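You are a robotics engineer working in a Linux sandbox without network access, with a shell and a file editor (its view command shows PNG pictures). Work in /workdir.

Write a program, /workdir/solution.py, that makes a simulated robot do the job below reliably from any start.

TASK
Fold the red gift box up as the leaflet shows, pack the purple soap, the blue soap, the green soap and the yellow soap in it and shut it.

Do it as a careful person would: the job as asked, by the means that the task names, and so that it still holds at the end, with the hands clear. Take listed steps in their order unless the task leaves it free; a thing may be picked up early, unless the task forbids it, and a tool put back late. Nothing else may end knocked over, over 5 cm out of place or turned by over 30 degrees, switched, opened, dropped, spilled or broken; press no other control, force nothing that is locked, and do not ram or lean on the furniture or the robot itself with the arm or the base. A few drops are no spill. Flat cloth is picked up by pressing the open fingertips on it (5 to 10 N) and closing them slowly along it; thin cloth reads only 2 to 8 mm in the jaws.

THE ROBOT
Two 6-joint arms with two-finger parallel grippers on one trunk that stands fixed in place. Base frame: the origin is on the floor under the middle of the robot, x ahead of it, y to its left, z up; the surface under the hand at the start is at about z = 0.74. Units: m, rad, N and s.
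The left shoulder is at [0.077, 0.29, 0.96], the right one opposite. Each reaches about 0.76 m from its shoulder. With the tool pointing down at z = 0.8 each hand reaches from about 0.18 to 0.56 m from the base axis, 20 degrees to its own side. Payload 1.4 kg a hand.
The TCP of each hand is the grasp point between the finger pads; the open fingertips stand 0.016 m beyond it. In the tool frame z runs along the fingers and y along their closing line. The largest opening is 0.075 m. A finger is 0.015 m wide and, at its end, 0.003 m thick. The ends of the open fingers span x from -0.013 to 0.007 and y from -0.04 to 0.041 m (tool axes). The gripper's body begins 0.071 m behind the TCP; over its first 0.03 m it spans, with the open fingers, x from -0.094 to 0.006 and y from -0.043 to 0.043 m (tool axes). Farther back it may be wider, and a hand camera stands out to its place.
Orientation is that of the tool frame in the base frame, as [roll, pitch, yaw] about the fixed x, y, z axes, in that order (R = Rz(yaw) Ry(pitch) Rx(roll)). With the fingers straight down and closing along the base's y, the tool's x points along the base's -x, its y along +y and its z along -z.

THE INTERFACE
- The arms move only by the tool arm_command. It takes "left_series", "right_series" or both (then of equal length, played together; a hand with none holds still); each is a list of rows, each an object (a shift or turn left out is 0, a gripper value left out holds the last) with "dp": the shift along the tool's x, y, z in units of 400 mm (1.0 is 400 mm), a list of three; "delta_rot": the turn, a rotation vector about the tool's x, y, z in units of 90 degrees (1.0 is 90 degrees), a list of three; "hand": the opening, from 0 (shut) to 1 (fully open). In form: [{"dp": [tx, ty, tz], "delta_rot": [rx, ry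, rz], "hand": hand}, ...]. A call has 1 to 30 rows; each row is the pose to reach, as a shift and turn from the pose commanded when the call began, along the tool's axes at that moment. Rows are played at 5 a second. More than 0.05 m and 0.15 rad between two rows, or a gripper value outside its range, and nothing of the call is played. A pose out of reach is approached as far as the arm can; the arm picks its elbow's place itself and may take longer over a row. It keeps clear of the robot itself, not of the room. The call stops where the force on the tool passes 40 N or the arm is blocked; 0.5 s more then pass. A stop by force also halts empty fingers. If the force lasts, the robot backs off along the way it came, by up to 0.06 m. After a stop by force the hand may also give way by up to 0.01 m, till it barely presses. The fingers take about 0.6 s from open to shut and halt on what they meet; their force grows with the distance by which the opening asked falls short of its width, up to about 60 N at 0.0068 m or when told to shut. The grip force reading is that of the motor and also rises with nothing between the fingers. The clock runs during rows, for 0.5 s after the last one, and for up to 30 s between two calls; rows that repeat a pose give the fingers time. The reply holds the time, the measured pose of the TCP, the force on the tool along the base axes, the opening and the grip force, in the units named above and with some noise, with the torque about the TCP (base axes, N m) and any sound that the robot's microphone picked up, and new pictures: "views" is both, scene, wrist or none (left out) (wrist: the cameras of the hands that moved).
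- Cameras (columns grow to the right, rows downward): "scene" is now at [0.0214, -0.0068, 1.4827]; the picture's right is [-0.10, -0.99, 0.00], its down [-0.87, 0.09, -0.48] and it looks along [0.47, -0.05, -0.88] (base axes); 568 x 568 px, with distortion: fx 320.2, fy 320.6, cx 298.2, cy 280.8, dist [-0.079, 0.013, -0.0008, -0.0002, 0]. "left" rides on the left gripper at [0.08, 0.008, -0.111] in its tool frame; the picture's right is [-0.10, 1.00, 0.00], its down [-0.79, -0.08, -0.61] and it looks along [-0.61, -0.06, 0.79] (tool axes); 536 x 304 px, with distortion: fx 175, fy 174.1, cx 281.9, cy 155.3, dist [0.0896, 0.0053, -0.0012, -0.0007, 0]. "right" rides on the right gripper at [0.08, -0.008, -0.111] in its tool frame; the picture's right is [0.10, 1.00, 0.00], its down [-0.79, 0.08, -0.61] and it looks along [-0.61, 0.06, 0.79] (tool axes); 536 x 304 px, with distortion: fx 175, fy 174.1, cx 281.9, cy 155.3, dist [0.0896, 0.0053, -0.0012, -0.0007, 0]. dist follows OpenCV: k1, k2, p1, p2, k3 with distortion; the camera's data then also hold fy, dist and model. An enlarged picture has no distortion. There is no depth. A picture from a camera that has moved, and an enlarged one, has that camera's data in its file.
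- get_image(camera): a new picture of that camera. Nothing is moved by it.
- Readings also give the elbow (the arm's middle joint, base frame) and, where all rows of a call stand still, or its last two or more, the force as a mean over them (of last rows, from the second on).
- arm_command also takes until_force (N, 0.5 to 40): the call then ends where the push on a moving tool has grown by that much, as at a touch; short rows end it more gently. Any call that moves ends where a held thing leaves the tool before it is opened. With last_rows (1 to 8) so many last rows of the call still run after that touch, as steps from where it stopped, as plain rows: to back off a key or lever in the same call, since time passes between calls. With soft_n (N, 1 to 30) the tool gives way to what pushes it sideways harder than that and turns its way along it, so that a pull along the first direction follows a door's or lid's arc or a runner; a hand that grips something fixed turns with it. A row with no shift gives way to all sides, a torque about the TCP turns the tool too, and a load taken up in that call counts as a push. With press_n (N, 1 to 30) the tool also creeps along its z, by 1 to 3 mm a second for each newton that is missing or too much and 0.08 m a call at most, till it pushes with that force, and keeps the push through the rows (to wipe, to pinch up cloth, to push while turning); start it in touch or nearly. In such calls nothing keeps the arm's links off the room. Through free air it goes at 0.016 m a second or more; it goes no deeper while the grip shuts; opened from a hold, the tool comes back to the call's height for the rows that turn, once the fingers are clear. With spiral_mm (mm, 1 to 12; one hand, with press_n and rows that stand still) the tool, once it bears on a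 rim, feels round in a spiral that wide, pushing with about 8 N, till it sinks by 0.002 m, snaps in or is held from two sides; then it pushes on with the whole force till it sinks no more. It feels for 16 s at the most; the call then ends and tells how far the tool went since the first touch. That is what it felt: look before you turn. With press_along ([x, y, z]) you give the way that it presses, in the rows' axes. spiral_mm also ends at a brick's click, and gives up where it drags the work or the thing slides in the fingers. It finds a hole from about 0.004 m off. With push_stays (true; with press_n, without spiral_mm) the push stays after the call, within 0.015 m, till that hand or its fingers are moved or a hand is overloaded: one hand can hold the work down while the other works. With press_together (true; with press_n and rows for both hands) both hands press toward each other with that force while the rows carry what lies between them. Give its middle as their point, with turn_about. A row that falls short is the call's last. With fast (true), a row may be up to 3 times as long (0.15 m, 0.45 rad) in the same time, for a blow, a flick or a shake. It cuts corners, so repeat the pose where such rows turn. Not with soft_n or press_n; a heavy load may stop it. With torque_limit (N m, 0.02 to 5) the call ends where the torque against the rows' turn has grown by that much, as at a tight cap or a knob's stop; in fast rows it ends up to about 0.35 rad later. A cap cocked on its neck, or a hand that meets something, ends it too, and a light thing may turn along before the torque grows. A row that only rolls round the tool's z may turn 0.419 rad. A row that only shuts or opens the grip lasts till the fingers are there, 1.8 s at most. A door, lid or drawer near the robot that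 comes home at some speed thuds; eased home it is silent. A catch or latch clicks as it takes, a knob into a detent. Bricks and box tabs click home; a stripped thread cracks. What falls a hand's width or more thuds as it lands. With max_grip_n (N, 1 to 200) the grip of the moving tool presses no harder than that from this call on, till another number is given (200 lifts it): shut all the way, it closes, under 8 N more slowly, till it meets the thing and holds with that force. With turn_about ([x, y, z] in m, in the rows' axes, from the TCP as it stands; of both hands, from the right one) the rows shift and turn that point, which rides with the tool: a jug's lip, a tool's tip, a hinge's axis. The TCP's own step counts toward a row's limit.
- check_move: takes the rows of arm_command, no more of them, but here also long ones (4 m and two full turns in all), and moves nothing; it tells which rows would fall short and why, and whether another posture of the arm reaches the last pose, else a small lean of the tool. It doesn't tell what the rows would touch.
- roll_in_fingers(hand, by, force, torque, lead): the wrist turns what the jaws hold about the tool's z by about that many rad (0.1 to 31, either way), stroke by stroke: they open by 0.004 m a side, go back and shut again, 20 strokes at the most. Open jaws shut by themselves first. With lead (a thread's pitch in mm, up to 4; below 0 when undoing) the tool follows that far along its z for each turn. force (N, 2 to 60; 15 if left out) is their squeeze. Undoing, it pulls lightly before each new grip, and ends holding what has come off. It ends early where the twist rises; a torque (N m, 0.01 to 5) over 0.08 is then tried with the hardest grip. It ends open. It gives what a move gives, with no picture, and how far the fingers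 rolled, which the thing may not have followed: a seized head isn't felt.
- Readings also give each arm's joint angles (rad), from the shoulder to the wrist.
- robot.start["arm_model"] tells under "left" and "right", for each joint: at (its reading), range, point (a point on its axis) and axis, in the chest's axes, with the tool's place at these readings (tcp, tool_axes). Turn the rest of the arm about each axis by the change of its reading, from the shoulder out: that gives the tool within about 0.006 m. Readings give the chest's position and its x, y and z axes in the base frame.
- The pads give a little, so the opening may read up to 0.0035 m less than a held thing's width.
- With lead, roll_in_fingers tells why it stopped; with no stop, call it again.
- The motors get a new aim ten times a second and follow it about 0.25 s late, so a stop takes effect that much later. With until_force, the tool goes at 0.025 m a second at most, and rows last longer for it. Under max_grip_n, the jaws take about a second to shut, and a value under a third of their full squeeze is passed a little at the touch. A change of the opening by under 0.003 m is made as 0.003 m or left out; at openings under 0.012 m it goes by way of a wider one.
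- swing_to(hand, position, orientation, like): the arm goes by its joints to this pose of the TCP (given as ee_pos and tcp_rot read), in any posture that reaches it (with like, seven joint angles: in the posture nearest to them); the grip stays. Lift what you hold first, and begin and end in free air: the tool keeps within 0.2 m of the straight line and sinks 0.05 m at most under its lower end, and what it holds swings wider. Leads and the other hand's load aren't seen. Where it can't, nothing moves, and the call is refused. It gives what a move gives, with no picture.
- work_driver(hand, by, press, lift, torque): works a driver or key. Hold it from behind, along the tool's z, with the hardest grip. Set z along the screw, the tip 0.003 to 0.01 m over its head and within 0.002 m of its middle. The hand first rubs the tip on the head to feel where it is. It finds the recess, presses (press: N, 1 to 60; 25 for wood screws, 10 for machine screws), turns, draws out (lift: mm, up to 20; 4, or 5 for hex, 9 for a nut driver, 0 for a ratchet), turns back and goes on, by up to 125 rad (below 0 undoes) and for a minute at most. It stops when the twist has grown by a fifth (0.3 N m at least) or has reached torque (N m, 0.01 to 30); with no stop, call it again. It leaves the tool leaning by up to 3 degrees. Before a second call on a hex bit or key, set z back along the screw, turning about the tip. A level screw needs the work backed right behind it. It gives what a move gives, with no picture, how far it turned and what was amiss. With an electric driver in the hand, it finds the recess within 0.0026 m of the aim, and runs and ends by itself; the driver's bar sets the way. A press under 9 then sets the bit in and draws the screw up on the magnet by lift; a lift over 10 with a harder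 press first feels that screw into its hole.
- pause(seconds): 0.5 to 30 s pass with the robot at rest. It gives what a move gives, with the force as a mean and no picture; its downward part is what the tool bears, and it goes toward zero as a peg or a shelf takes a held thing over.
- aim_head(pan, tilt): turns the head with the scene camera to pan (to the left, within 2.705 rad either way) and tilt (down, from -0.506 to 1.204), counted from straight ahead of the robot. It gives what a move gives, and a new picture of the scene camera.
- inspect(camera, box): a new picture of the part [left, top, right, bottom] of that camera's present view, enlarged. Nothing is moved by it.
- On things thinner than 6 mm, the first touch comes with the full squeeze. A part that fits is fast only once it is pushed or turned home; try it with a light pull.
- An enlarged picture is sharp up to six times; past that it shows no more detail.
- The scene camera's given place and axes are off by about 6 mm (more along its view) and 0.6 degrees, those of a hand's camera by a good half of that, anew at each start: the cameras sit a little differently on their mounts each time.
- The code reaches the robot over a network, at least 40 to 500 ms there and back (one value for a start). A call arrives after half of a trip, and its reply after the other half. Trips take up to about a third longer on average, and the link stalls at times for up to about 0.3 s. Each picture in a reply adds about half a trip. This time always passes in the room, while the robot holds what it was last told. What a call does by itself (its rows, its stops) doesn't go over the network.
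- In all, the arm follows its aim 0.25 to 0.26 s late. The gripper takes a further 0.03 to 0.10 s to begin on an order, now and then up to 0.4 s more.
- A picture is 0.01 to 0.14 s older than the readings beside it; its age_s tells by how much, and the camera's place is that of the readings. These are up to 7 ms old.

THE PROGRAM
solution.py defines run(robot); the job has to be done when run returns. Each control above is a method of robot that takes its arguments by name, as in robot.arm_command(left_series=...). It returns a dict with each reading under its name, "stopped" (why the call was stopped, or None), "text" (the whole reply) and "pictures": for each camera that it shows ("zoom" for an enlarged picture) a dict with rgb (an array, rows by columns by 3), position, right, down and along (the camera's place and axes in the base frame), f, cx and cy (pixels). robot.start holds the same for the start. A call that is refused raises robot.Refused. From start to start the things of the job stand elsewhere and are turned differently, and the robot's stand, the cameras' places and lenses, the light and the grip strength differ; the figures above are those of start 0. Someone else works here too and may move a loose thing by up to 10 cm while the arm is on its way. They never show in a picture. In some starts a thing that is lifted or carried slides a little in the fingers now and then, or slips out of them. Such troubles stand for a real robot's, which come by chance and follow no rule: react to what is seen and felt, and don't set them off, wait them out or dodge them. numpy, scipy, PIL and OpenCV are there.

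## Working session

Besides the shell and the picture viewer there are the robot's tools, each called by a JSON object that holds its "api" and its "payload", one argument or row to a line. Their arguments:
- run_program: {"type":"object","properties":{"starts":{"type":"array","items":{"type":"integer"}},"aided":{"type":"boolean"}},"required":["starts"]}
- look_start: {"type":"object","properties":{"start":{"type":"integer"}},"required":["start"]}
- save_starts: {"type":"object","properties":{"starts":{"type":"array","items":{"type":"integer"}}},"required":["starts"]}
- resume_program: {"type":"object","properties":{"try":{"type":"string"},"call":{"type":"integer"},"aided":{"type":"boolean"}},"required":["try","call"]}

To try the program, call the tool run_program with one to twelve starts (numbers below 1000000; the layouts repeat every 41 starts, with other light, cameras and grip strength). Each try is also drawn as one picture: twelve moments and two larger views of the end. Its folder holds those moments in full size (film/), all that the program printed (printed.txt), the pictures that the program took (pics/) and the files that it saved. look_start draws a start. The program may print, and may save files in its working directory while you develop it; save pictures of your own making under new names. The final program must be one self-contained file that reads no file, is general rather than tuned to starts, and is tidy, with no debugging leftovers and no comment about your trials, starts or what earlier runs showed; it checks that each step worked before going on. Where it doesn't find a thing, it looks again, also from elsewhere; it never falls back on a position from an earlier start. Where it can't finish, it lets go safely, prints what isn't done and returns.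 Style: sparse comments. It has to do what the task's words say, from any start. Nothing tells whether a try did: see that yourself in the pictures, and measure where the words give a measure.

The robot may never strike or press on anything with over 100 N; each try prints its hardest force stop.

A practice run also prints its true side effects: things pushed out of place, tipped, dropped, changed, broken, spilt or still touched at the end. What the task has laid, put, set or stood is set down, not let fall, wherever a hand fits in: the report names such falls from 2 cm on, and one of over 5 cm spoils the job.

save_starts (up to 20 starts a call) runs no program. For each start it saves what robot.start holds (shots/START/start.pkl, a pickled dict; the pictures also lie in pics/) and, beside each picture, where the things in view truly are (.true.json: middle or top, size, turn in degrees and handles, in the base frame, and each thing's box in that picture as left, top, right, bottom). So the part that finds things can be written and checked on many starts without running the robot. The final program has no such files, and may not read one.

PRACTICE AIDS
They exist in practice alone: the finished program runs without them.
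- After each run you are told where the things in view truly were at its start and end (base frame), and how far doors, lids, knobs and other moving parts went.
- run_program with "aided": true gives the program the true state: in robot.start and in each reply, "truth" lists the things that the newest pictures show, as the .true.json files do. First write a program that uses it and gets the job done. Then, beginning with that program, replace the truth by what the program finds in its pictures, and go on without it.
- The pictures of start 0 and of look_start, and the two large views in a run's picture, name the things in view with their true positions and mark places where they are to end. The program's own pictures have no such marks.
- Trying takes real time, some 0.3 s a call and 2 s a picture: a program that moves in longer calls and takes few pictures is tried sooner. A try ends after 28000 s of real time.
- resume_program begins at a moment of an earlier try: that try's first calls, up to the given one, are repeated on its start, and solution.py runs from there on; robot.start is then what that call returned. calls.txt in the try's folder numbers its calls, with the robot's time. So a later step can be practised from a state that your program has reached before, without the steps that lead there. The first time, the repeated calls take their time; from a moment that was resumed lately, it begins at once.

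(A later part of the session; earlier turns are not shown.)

```bash
cd /workdir; ls; wc -l src/*
```

```text
__pycache__
dev
mk.py
old
pics
runs
shots
solution.py
src
start0
    94 src/a_math.py
   153 src/b_arm.py
    85 src/c_box.py
    99 src/d_room.py
   107 src/e_camera.py
   280 src/f_see.py
   172 src/g_rig.py
   510 src/h_strokes.py
   128 src/i_plan.py
   156 src/j_eyes.py
   243 src/k_fold.py
   276 src/l_soap.py
    68 src/m_main.py
  2371 total
```

```bash
cd /workdir; cat src/l_soap.py
```

```text
SPOTS = [(x, y) for y in (39, -26) for x in (-40, 40)]
OPEN_FOR_SOAP, SHUT_ON_SOAP, OFF_SOAP = 0.07, 0.03, 0.053


def soap_grips(alongs=(-0.02, -0.011, 0, 0.011, 0.02)):
    """Poses of a hand in a soap's axes; the jaws close across its width."""
    flip, tilt, along = every((0, 180), range(-49, 50, 7), alongs)
    R = turn(flip[:, None] * DEG * UP) @ turn(tilt[:, None] * DEG * EY) @ np.diag([-1.0, 1, -1])
    height = -0.005 + 0.007 * np.abs(np.sin(tilt * DEG))
    return pose(np.c_[along, 0 * along, height], R), -np.abs(tilt) / 14 - np.abs(along) * 100


def stances(T, rolls, pitches=(0,)):
    """A soap at T, also tipped a little with one edge still down."""
    roll, pitch = every(rolls, pitches) * DEG
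    R = turn(roll[:, None] * EX) @ turn(pitch[:, None] * EY)
    return T @ pose(UP * (np.abs(R[:, 2]) @ SOAP / 2 - SOAP[2] / 2)[:, None], R), -(np.abs(roll) + np.abs(pitch)) * 12


def soap_points(T):
    return apply(T, every((-0.5, -0.17, 0.17, 0.5), (-0.5, 0, 0.5), (-0.5,)).T * SOAP)


def lowest_way(rig, name, hand, postures, grip):
    """The hand's poses by way of these postures, each as low as is clear; or None."""
    arm = rig.arm[hand]
    counts = np.abs(np.diff(postures, axis=0)).max(1) / 0.1 + np.linalg.norm(np.diff(arm.at(postures)[:, :3, 3], axis=0), axis=1) / 0.025
    poses = arm.at(np.concatenate([np.linspace(a, b, int(n) + 3) for a, b, n in zip(postures, postures[1:], counts)]))
    under = np.array([soap_points(T) for T in poses @ inv(grip)])
    drop = UP * (TABLE - under[..., 2].min(1))[:, None]
    poses, under = shifted(poses, drop), under + drop[:, None]
    if rig.room.depth(under.mean(1)).min() < 0.03:
        return None
    blocks = rig.box.blocks() + rig.room.soap_blocks([name]) + rig.room.fixtures
    heights = np.full(len(poses), np.inf)
    for height in (0.015, 0.036, 0.066, 0.085):
        todo = np.flatnonzero(np.isinf(heights))
        todo = todo[distances(under[todo] + height * UP, blocks).min(1) > 0.012 + 0.013 * (height < 0.03)] if len(todo) else todo
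        if len(todo):
            heights[todo[rig.merit(hand, shifted(poses[todo], height * UP), SOAP[1], without=[name]) > 1]] = height
    if np.isinf(heights).any():
        return None
    heights = np.max([np.pad(heights, 2, "edge")[i:i + len(heights)] for i in range(5)], 0)
    return shifted(poses, heights[:, None] * UP)


def carry_way(rig, name, hand, first, last, grip):
    """A way from above the soap to above its goal: straight, or round what stands between."""
    a, b = rig.arm[hand].solve(np.array([first, last]))
    middle, aside = rig.arm[hand].at((a + b) / 2), np.cross(UP, unit(gap(first, last)[:3] + 1e-6))
    for detour in (None, 0.06, -0.06, 0.12, -0.12, 0.19, -0.19):
        via = [] if detour is None else [rig.arm[hand].solve(shifted(middle, detour * aside))]
        way = lowest_way(rig, name, hand, np.array([a, *via, b]), grip)
        if way is not None:
            return way
    return None


def plan_carry(rig, name, start, goals, likings):
    """The best way to take a soap to one of these poses: the hand, its poses on the way and the goal."""
    grips, liking = soap_grips()
    starts, start_liking = stances(start, (0, -11, 11))
    options = []
    for hand in SIDE:
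        merit = rig.merit(hand, starts[:, None] @ grips, OPEN_FOR_SOAP, without=[name], touching=True)
        value = np.where(merit > 0, np.minimum(merit, 8) + start_liking[:, None] + liking, -99)
        mine = []
        for g in np.argsort(-value.max(0))[:max(24, 6000 // len(goals))]:
            s = np.argmax(value[:, g])
            if value[s, g] < -90:
                break
            merit = rig.merit(hand, goals @ grips[g], OFF_SOAP, without=[name], touching=True)
            total = np.where(merit > 0, np.minimum(merit, 8) + likings + value[s, g], -99)
            mine += [(total[k], hand, g, s, k) for k in np.argsort(-total)[:2] if total[k] > -90]
        options += sorted(mine, reverse=True)[:14]
    for _, hand, g, s, k in sorted(options, reverse=True):
        first, last = starts[s] @ grips[g], goals[k] @ grips[g]
        way = carry_way(rig, name, hand, first, last, grips[g])
        if way is not None:
            return hand, first, way, last, goals[k]
    return None


def carry(rig, name, hand, first, way, last, goal):
    def holding():
        return SOAP[1] - 0.007 < rig.width(hand) < SOAP[1] + 0.008

    rig.travel(hand, shifted(first, 0.05 * UP), OPEN_FOR_SOAP)
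    offset = soap_offset(rig, name, hand)
    if offset is not None:
        first = offset @ first
        down = between(shifted(first, 0.05 * UP), first, 0.015) + [first] + [(first, SHUT_ON_SOAP)] * 4
        across = between(first, way[0], 0.015) + list(way[1:])
        lower = between(way[-1], shifted(last, 0.001 * UP), 0.012) + [last]
        if all(rig.play({hand: rows}) and holding() for rows in (down, across, lower)):
            rig.play({hand: [(last, OFF_SOAP)] * 4 + between(last, shifted(last, 0.07 * UP), 0.02)})
            rig.room.soaps[name] = level(goal, TABLE + 2 * HALF_CARD * in_tray(rig.box, goal))
        else:
            if holding():
                rig.move(hand, shifted(rig.where(hand), -0.08 * UP), step=0.008, until_force=12)
            rig.back_off(hand)
    rig.stand_aside(hand)
    see_soaps(rig)


def packed(box, T):
    """Whether a soap lies flat in the tray and leaves room for the wings and the flap."""
    P = apply(inv(box.T), soap_points(T)) / MM
    return np.abs(P[:, 0]).max() < 82 and P[:, 1].min() > -64 and P[:, 1].max() < 83 and P[:, 2].max() < 8


def packing_hand(box):
    """The hand on the side away from the lid."""
    return min(SIDE, key=lambda hand: SIDE[hand] * box.T[1, 1])


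def table_spots(rig, name, passed, hand):
    """Poses on the table near a hand that are clear of the other soaps and of these points."""
    room, shoulder = rig.room, np.array([0.06, 0.3 * SIDE[hand], TABLE])
    middle = apply(inv(room.edge), shoulder)[1]
    depth, along, yaw = every(np.arange(0.042, 0.42, 0.02), middle + np.arange(-0.6, 0.6, 0.02), (0, 25, -25, 90))
    P = apply(room.edge, np.c_[depth, along, 0 * depth + SOAP[2] / 2])
    x, y, _ = (P - shoulder).T
    near = (np.hypot(x, y) < np.where(yaw < 90, 0.675, 0.5)) & (P[:, 0] > 0.26) & (distances(P, room.fixtures) > 0.08)
    spots = pose(P, turn((np.arctan2(y, x) + yaw * DEG)[:, None] * UP))[near & (room.depth(P) > 0.04)]
    P = np.array([soap_points(T) for T in spots])
    clear = cKDTree(passed[:, :2]).query(P[..., :2], distance_upper_bound=0.1)[0].min(1) > 0.02
    return spots[clear & (distances(P, room.soap_blocks([name])).min(1) > 0.027)]


def ease(rig, hand, spots, box, grips=None):
    """How well a hand could take a soap from each of these poses, were the other soaps gone."""
    grips, liking = grips or soap_grips((-0.011, 0.011))
    merit = rig.merit(hand, spots[:, None] @ grips, OPEN_FOR_SOAP, box, True, HUES, True)
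    return np.where(merit > 0, np.minimum(merit, 8) + liking + 5, 0).max(1)


def set_down_at(rig, name, spots, liking):
    best = np.argsort(-liking - rig.rng.uniform(0, 1, len(liking)))[:100]
    goals = np.concatenate([spots[best], spots[best] @ pose(R=turn(np.pi * UP))])
    plan = plan_carry(rig, name, rig.room.soaps[name], goals, np.tile(liking[best], 2)) if len(best) else None
    if plan:
        carry(rig, name, *plan)
    return bool(plan)


def hooks(T, way, rng):
    """Poses in which the shut fingers lie over the soap's edge, so that they can draw it this way."""
    back = -way @ T[:3, :3]
    axis = np.argmax(np.abs(back[:2]) / SOAP[:2] ** 0.5)
    edge = np.clip(back * SOAP[axis] / 2 / abs(back[axis]), 0.009 - SOAP / 2, SOAP / 2 - 0.009)
    edge[axis] = np.sign(back[axis]) * SOAP[axis] / 2
    out = np.sign(back[axis]) * np.eye(3)[axis]
    R = leaning(rng, 6000, 68)
    R = R[(lean_of(R) > 40) & (R[:, :, 2] @ out > 0.4)]
    P = SHUT_FINGERS @ np.swapaxes(R, 1, 2)
    rows = np.arange(len(R))
    lowest = P[rows, np.argmin(P[..., 2], 1)]
    behind = (lowest @ out)[:, None] - P @ out - 0.009
    k = np.argmin(np.where(behind > 0, P[..., 2], 1), 1)
    good = (behind[rows, k] < 0.004) & (P[rows, k, 2] - lowest[:, 2] > 0.0028)
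    return T @ pose(edge + UP * SOAP[2] / 2 - P[rows, k], R)[good]


def draw_nearer(rig, name):
    """Draws a soap that no hand can take hold of toward one of them."""
    T, room = rig.room.soaps[name], rig.room
    blocks = rig.box.blocks() + room.soap_blocks([name]) + room.fixtures
    options = []
    for hand, angle in itertools.product(SIDE, range(-45, 46, 15)):
        shoulder = unit([0.06 - T[0, 3], 0.3 * SIDE[hand] - T[1, 3], 0])
        way = turn(angle * DEG * UP) @ shoulder
        lengths = np.arange(0.01, 0.085, 0.01)
        P = soap_points(T) + UP * 0.003 + lengths[:, None, None] * way
        free = (distances(P, blocks).min(1) > np.minimum(lengths / 2, 0.012)) & (room.depth(P).min(1) > 0.015)
        shift = 0.01 * np.cumprod(free).sum() * way
        if shift @ shoulder > 0.018:
            poses = hooks(T, way, rig.rng)
            merit = np.minimum(*(rig.merit(hand, shifted(poses, d), 0, without=[name]) for d in (0 * shift, shift)))
            value = np.where(merit > 0, np.minimum(merit, 6) - lean_of(poses) / 5, -99)
            gain = shift @ shoulder * 100 + 3 * (hand == packing_hand(rig.box))
            options += [(value[k] + gain, hand, poses[k], shift) for k in np.argsort(-value)[:1] if value[k] > -90]
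    if not options:
        return False
    _, hand, start, shift = max(options, key=lambda option: option[0])
    press(rig, hand, start, 3, shift, 1.1)
    rig.stand_aside(hand)
    room.soaps[name] = shifted(T, shift)
    see_soaps(rig)
    return True


def park(rig, name, passed, box):
    """Takes a soap to a spot clear of these points, from which it can be fetched when the box stands so."""
    spots = table_spots(rig, name, passed, packing_hand(box))
    value = ease(rig, packing_hand(box), spots, box)
    return set_down_at(rig, name, spots[value > 4], value[value > 4])


def fetch(rig, name, passed):
    """Brings a soap that is hard to reach better within reach of the packing hand."""
    hand = packing_hand(rig.box)
    now = ease(rig, hand, rig.room.soaps[name][None], rig.box)[0]
    if now > 9.5:
        return False
    spots = table_spots(rig, name, passed, hand)
    value = ease(rig, hand, spots, rig.box)
    return set_down_at(rig, name, spots[value > now + 2], value[value > now + 2]) or (now < 7 and draw_nearer(rig, name))


def clear_the_table(rig, now, later, box):
    """Moves the soaps out of the way of what comes now, and if it can be, of all that comes later too."""
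    def in_the_way(points):
        tree = cKDTree(points[:, :2])
        return [name for name in names if tree.query(soap_points(rig.room.soaps[name])[:, :2])[0].min() < 0.011]

    for _ in range(14):
        names = [name for name, T in rig.room.soaps.items() if not (folded(rig.box, "back") and in_tray(rig.box, T))]
        names.sort(key=lambda name: rig.room.soaps[name][0, 3])
        far = [name for name in names if ease(rig, packing_hand(box), rig.room.soaps[name][None], box)[0] < 3]
        astray = [name for name in names if name in far + in_the_way(later)]
        if not (any(park(rig, name, later, box) for name in astray) or any(fetch(rig, name, now) for name in astray)
                or any(park(rig, name, now, rig.box) for name in in_the_way(now))):
            return


def free_spots(rig, name):
    """Poses in the tray that are clear of the other soaps, with how much they are liked."""
    box, goals, likings = rig.box, [np.zeros((0, 4, 4))], [[]]
    for (x, y), flip in itertools.product(SPOTS, (0, np.pi)):
        T = pose(box.point(x, y, 3) + UP * SOAP[2] / 2, box.T[:3, :3] @ turn(flip * UP))
        if distances(soap_points(T) + 0.005 * UP, rig.room.soap_blocks([name])).min() > 0.002:
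            poses, liking = stances(T, (0, -12, 12), (0, -9, 9, -18, 18))
            goals.append(poses)
            likings.append(liking)
    return np.concatenate(goals), np.concatenate(likings)


def pack_one(rig, name):
    goals, likings = free_spots(rig, name)
    plan = len(goals) and plan_carry(rig, name, rig.room.soaps[name], goals, likings)
    if plan:
        carry(rig, name, *plan)
    return bool(plan)


def footprint(box):
    rim = rim_of(box)
    return np.r_[rim[rim[:, 2] < TABLE + 0.06], apply(box.T, every(*[np.arange(-0.1, 0.11, 0.02)] * 2, (0,)).T)]


def hand_on(rig, name):
    """Takes a soap to a spot where it can be gripped as it must be held in the tray."""
    goals, (grips, liking) = free_spots(rig, name)[0], soap_grips((-0.011, 0, 0.011))
    for hand in (packing_hand(rig.box), OTHER[packing_hand(rig.box)]):
        ends = rig.merit(hand, goals[:, None] @ grips, OFF_SOAP, without=[name], touching=True).max(0, initial=0)
        if ends.max() > 0.5:
            spots = table_spots(rig, name, footprint(rig.box), hand)
            spots = spots[np.linalg.norm(spots[:, :2, 3] - rig.room.soaps[name][:2, 3], axis=1) > 0.02]
            value = ease(rig, hand, spots, rig.box, (grips[ends > 0.5], (liking + np.minimum(ends, 5))[ends > 0.5]))
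            if set_down_at(rig, name, spots[value > 7], value[value > 7]):
                return True
    return False


def pack(rig):
    for _ in range(24):
        see_box(rig)
        names = [name for name, T in rig.room.soaps.items() if not packed(rig.box, T)]
        if not names:
            return
        names.sort(key=lambda name: np.linalg.norm(rig.room.soaps[name][:2, 3] - rig.box.T[:2, 3]))
        if not (any(way(rig, name) for way in (pack_one, hand_on) for name in names)
                or any(fetch(rig, name, footprint(rig.box)) for name in names)):
            break
    raise Failed("the soaps are not all in the box")
```

```bash
cd /workdir; cat src/k_fold.py src/m_main.py
```

```text
class Stroke:
    """Plays one way of a path for each hand; the first hand leads. The readings tell how far its soft arm lags,
    and its force is adjusted to that."""

    def __init__(self, rig, place, *parts):
        self.rig, (self.hand, self.work, _) = rig, parts[0]
        self.helpers = [who for who, _, _ in parts[1:]]
        self.poses = {who: place @ path.poses[way] for who, path, way in parts}
        self.loads = {who: loads_at(place, path.loads[way]) for who, path, way in parts}
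        self.openings = {who: path.openings for who, path, _ in parts}
        self.done, self.extra, self.grip = 1, np.zeros(3), 200

    def get_set(self):
        for who in self.helpers + [self.hand]:
            if not self.rig.travel(who, self.poses[who][0], self.openings[who][0]):
                raise Stopped

    def miss(self):
        return (self.poses[self.hand][self.done - 1] - self.rig.where(self.hand))[:3, 3]

    def advance(self, end):
        pushing = self.loads[self.hand].any(1)
        lasting = np.cumprod(pushing[self.done:end])[:, None]
        rows = {}
        for who in self.poses:
            poses, loads, openings = (v[who][self.done:end] for v in (self.poses, self.loads, self.openings))
            extra = self.extra * lasting * (1 if who == self.hand else -LEVEL)
            rows[who] = list(zip(self.rig.loaded(who, poses, loads[:, :3] + extra, loads[:, 3:]), openings))
        self.grip = self.work.grips.get(self.done, self.grip)
        if not self.rig.play(rows, max_grip_n=self.grip):
            raise Stopped
        self.done, self.extra = end, self.extra * lasting[-1]
        for who in self.helpers:
            self.bear(who)

    def bear(self, hand):
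        """Lifts or lowers a hand a little that doesn't bear down as hard as it should."""
        wanted = -self.loads[hand][self.done - 1, 2]
        excess = self.rig.reply[hand + "_force"][2] - wanted - 2
        if wanted > 3:
            self.rig.trim[hand] += UP * (excess - np.clip(excess, -2, 2)) / 4500

    def steer(self, tolerance):
        end, axes = self.done, self.work.steered[self.done]
        push = self.loads[self.hand][end - 1, :3] * axes
        for attempt in range(4):
            miss = self.miss() * axes
            if push.any():
                self.extra += 0.8 * self.rig.force_for(self.hand, self.poses[self.hand][end - 1], miss)
                self.extra *= 8 / max(8, np.linalg.norm(self.extra))
            else:
                self.rig.trim[self.hand] = np.clip(self.rig.trim[self.hand] + 0.8 * miss, -0.015, 0.015)
            lag = miss @ unit(push) if push.any() else 2 * np.linalg.norm(miss)
            if attempt == 3 and lag > 0.014:
                raise Stopped
            if attempt == 3 or lag < tolerance:
                return
            self.done -= 1
            self.advance(end)

    def latch(self):
        """While the leading hand holds the double wall, the other bears down on its top till the tabs click home."""
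        rig, helper = self.rig, self.helpers[0]
        for across in (0, -0.004, 0.003):
            press(rig, helper, shifted(self.poses[helper][self.done], across * rig.box.T[:3, 1]), 23)
            if rig.clicks:
                break
        self.done += 1
        rig.travel(helper, self.poses[helper][self.done])

    def play(self):
        work, last = self.work, len(self.work.boxes)
        while self.done < last:
            self.advance(min(stop for stop in (*work.marks, *work.steered, *work.grips, last) if stop > self.done))
            mark, miss = work.marks.get(self.done), self.miss()
            if (mark == "held" and np.linalg.norm(miss[:2]) > 0.016) or (mark == "press" and miss[2] > 0.011):
                raise Stopped
            if mark == "table":
                self.poses[self.hand] = shifted(self.poses[self.hand], -np.clip(miss[2], -0.008, 0.008) * UP)
            if mark == "press":
                self.bear(self.hand)
            if mark == "latch":
                self.latch()
            if self.done in work.steered:
                self.steer(0.002 if mark == "deepest" else 0.008)


def perform(rig, job, hand, way, helpers_way):
    """Plays a job with both hands, unless the box has moved by the time they are ready."""
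    stroke = Stroke(rig, rig.box.place, (hand, job.work, way), (OTHER[hand], job.helper, helpers_way))
    rig.clicks = 0
    try:
        stroke.get_set()
        if box_still_there(rig):
            stroke.play()
            rig.box = rig.box.but(job.after)
    except Stopped:
        rig.back_off(hand, OTHER[hand])


def press(rig, hand, start, force, shift=0 * UP, friction=0.4):
    """Shut fingertips bear down on a thing, and draw it along the table if a shift is given."""
    path, end = Path(np.zeros(1)), shifted(start, shift)

    def row(T, height=0, force=(0, 0, 0), **more):
        path.add(shifted(T, height * UP)[None], 0, None, force, **more)

    row(start, 0.03)
    row(start, 0.012)
    row(start, 0.005, steer=EVERY_WAY)
    row(start, 0, -0.4 * force * UP, mark="press", times=2)
    for share in (0.6, 0.8):
        row(start, 0, -share * force * UP)
    row(start, 0, -force * UP, mark="press", times=2)
    if shift.any():
        pull = force * (friction * unit(shift) - UP)
        for i, T in enumerate(between(start, end, 0.012)):
            row(T, 0, pull, mark="press" if i % 4 == 3 else None)
        row(end, 0, pull, mark="deepest", steer=LEVEL)
    row(end, 0, -force * UP)
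    for height in (0, 0.015, 0.04):
        row(end, height)
    stroke = Stroke(rig, np.eye(4), (hand, path.stack(), 0))
    try:
        stroke.get_set()
        stroke.play()
    except Stopped:
        rig.back_off(hand)


def drag_blank(rig, goal):
    shift = goal[:3, 3] - rig.box.place[:3, 3]
    spots = rig.rng.uniform(-1, 1, (800, 1)) * 0.04 * unit(shift) + rig.box.point(0, 0, 3)
    poses = resting(spots, leaning(rig.rng, len(spots), 45))
    options = []
    for hand in SIDE:
        merit = np.minimum(*(rig.merit(hand, shifted(poses, d), 0, touching=True) for d in (0 * shift, shift)))
        value = np.minimum(merit, 12) - lean_of(poses) / 8
        options.append((value.max(), hand, np.argmax(value)))
    _, hand, k = max(options)
    press(rig, hand, poses[k], 11, shift)
    rig.box = rig.box.but(T=goal @ HOME)


def ways_between(start, goal):
    """Ways for the box to slide: straight, or with the turn made earlier or later."""
    d = gap(start, goal)
    n = int(max(np.linalg.norm(d[:3]) / 0.02, abs(d[5]) / 0.07)) + 4
    t = np.linspace(0, 1, n)
    return [pose(start[:3, 3] + np.outer(shift, d[:3]), turn(np.outer(spin, d[3:])) @ start[:3, :3])
            for shift, spin in ((t, t), (t, t ** 3), (t ** 3, t), (t ** 0.4, t ** 4), (t ** 4, t ** 0.4))]


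def way_for_box(room, box, goal, soaps):
    """The clearest of those ways and its clearance."""
    rim = rim_of(box.but(T=HOME))
    blocks = room.fixtures + ROBOT_BLOCKS[1:] + list(soaps)
    ways = ways_between(box.place, goal)
    spare = [min(0.015, distances(np.array([apply(T, rim) for T in way[1:]]), blocks).min()) for way in ways]
    return ways[np.argmax(spare)], max(spare)


def wall_grips(box):
    """Ways to take the box at HOME by an upright wall."""
    grips, likings = [], []
    flip, tilt, along = every((1, -1), TILTS, (-0.04, 0, 0.04))
    for name in ("side+", "side-", "front") if folded(box, "inner") else ("side+", "side-"):
        if 55 < box.angles[name] < 110:
            F = box.but(T=HOME).frames[name]
            R = frame(-F[:3, 0], flip[:, None] * F[:3, 1]) @ turn(tilt[:, None] * DEG * EY)
            height = 0.027 + 0.007 * np.abs(np.sin(tilt * DEG))
            grips.append(pose(apply(F, np.c_[height, along, 0 * along + 0.0034 * (name == "front")]), R))
            likings.append(-np.abs(tilt) / 15 - np.abs(along) * 20)
    return np.concatenate(grips), np.concatenate(likings)


def tow_box(rig, goal):
    """Takes the box by a wall and slides it as far toward the goal as one hand can."""
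    way = way_for_box(rig.room, rig.box, goal, rig.room.soap_blocks())[0]
    grips, liking = wall_grips(rig.box)
    options = []
    for hand in SIDE:
        merit = rig.merit(hand, shifted(way[0] @ grips, 0.04 * UP), 0.03)
        for n, place in enumerate(way):
            box = rig.box.but(T=place @ HOME)
            merit = np.minimum(merit, rig.merit(hand, place @ grips, 0.025, box, touching=True) + 3)
            value = np.where(merit > 2, np.minimum(merit, 10) + liking + 40 * n / len(way), -99)
            options.append((value.max(), hand, np.argmax(value), n))
    value, hand, k, n = max(options)
    if value < -90 or n < 1:
        raise Failed("no hand can move the box")
    first, last = way[0] @ grips[k], way[n] @ grips[k]
    rig.travel(hand, shifted(first, 0.04 * UP), 0.025)
    if box_still_there(rig):
        rows = [shifted(first, 0.02 * UP), first, first] + [(first, 0)] * 3 + list(way[1:n + 1] @ grips[k])
        rows += [last] * 2 + [(last, 0.022)] * 3 + [shifted(last, 0.02 * UP), shifted(last, 0.045 * UP)]
        if not rig.play({hand: rows}):
            rig.back_off(hand)
        rig.box = rig.box.but(T=way[n] @ HOME)
    rig.stand_aside(hand)


def move_box(rig, goal):
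    for attempt in range(4):
        (tow_box if can_turn(rig.box) else drag_blank)(rig, goal)
        see_box(rig)
        d = gap(rig.box.place, goal)
        if np.linalg.norm(d[:2]) < 0.012 and (abs(d[5]) < 4 * DEG or not can_turn(rig.box)):
            return


def nominal_jobs():
    box, jobs = Box(HOME), {}
    for name, make in MAKERS.items():
        while not folded(box, name):
            jobs[name] = make(box, name, np.random.default_rng(0))
            box = box.but(jobs[name].after)
    return jobs


def plan_places(rig, jobs):
    """Goes through all jobs in thought, as if the soaps were not there. Gives for each job the box before it
    and the points that the box and the fingers will pass."""
    box, plan, names = rig.box, {}, list(jobs)
    while names:
        pair = [name for name in names[:2] if name[:-1] == names[0][:-1]]
        ways = {name: best_way(rig, jobs[name], box.place, thorough=True) for name in pair}
        name, passed = next((name for name in pair if ways[name][0] >= GOOD), None), []
        if name is None:
            name = names[0]
            place = find_place(rig, [jobs[name] for name in names], box)
            if place is None:
                raise Failed(f"there is no place on the table where the {name} can be folded")
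            passed += [apply(T, rim_of(box.but(T=HOME))) for T in way_for_box(rig.room, box, place, ())[0]]
            box = box.but(T=place @ HOME)
            ways[name] = best_way(rig, jobs[name], place, thorough=True)
        job, (_, _, way, helpers_way) = jobs[name], ways[name]
        for path, k in ((job.work, way), (job.helper, helpers_way)):
            passed.append(hand_spheres(box.place @ path.poses[k], path.openings).reshape(-1, 3))
        passed = np.concatenate(passed + [rim_of(box)])
        plan[name], box = (box, passed[passed[:, 2] < TABLE + 0.04]), box.but(job.after)
        names.remove(name)
    return plan
ENOUGH = {"side": 80, "front ear": 68, "front": 22, "back ear": 89, "wing": 88, "flap": 52, "lid": 35, "back": 21}
MAKERS = {name: make for make, names in STAGES for name in names}


def folded(box, name, tries=0):
    angles = box.angles
    if name == "inner":
        return angles["front"] > 80 and angles["rim"] + angles["inner"] > 165
    if name == "shut":
        return angles["back"] > 80 and angles["back"] + angles["lid"] > 173
    return angles[name] >= ENOUGH[name.rstrip("+-")] - 3 * min(tries, 3)


def get_ready(rig, name, jobs, plan, tries=0):
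    """Clears the way, and moves the box if the job can't be done well where it is. Returns the job and how to do it."""
    ahead = list(plan)[list(plan).index(name):]
    for attempt in range(4):
        clear_the_table(rig, plan[name][1], np.concatenate([plan[n][1] for n in ahead]), plan["shut"][0])
        job = MAKERS[name](rig.box.but(T=HOME), name, np.random.default_rng(tries))
        job.work.liking += rig.rng.normal(0, min(tries, 2), len(job.work.liking))
        soaps = rig.room.soap_blocks([n for n, T in rig.room.soaps.items() if in_tray(rig.box, T)])
        score, *way = best_way(rig, job, rig.box.place, soaps, True)
        if score >= GOOD - 4 * attempt and way[0]:
            return job, way

        def allowed(place):
            return way_for_box(rig.room, rig.box, place, soaps)[1] > 0.003

        place = plan[name][0].place
        if attempt or not allowed(place) or best_way(rig, job, place, soaps, True)[0] < max(GOOD - 2, score + 1):
            place = find_place(rig, [job] + [jobs[n] for n in ahead[1:]], rig.box, soaps, allowed)
        if place is not None and np.abs(gap(place, rig.box.place) * [1, 1, 0, 0, 0, 0.2]).max() > 0.012:
            move_box(rig, place)
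    raise Failed(f"there is no way to fold the {name}")


def fold(rig, name, jobs, plan):
    for tries in range(9):
        if folded(rig.box, name, tries):
            return
        job, way = get_ready(rig, name, jobs, plan, tries)
        earlier = {name: rig.box.angles[name] for name in job.after}
        perform(rig, job, *way)
        look(rig, earlier)
    raise Failed(f"the {name} does not stay folded")


def do_the_job(rig):
    survey(rig)
    look(rig)
    for hand in SIDE:
        calibrate(rig, hand)
    jobs = nominal_jobs()
    plan = plan_places(rig, jobs)
    for name in list(plan)[:-1]:
        fold(rig, name, jobs, plan)
    pack(rig)
    fold(rig, "shut", jobs, plan)


def run(robot):
    rig = Rig(robot)
    try:
        do_the_job(rig)
        print("The box is folded, packed and shut.")
    except (Failed, robot.Refused) as trouble:
        print(f"Not done: {trouble}.")
        rig.back_off(*SIDE)
```

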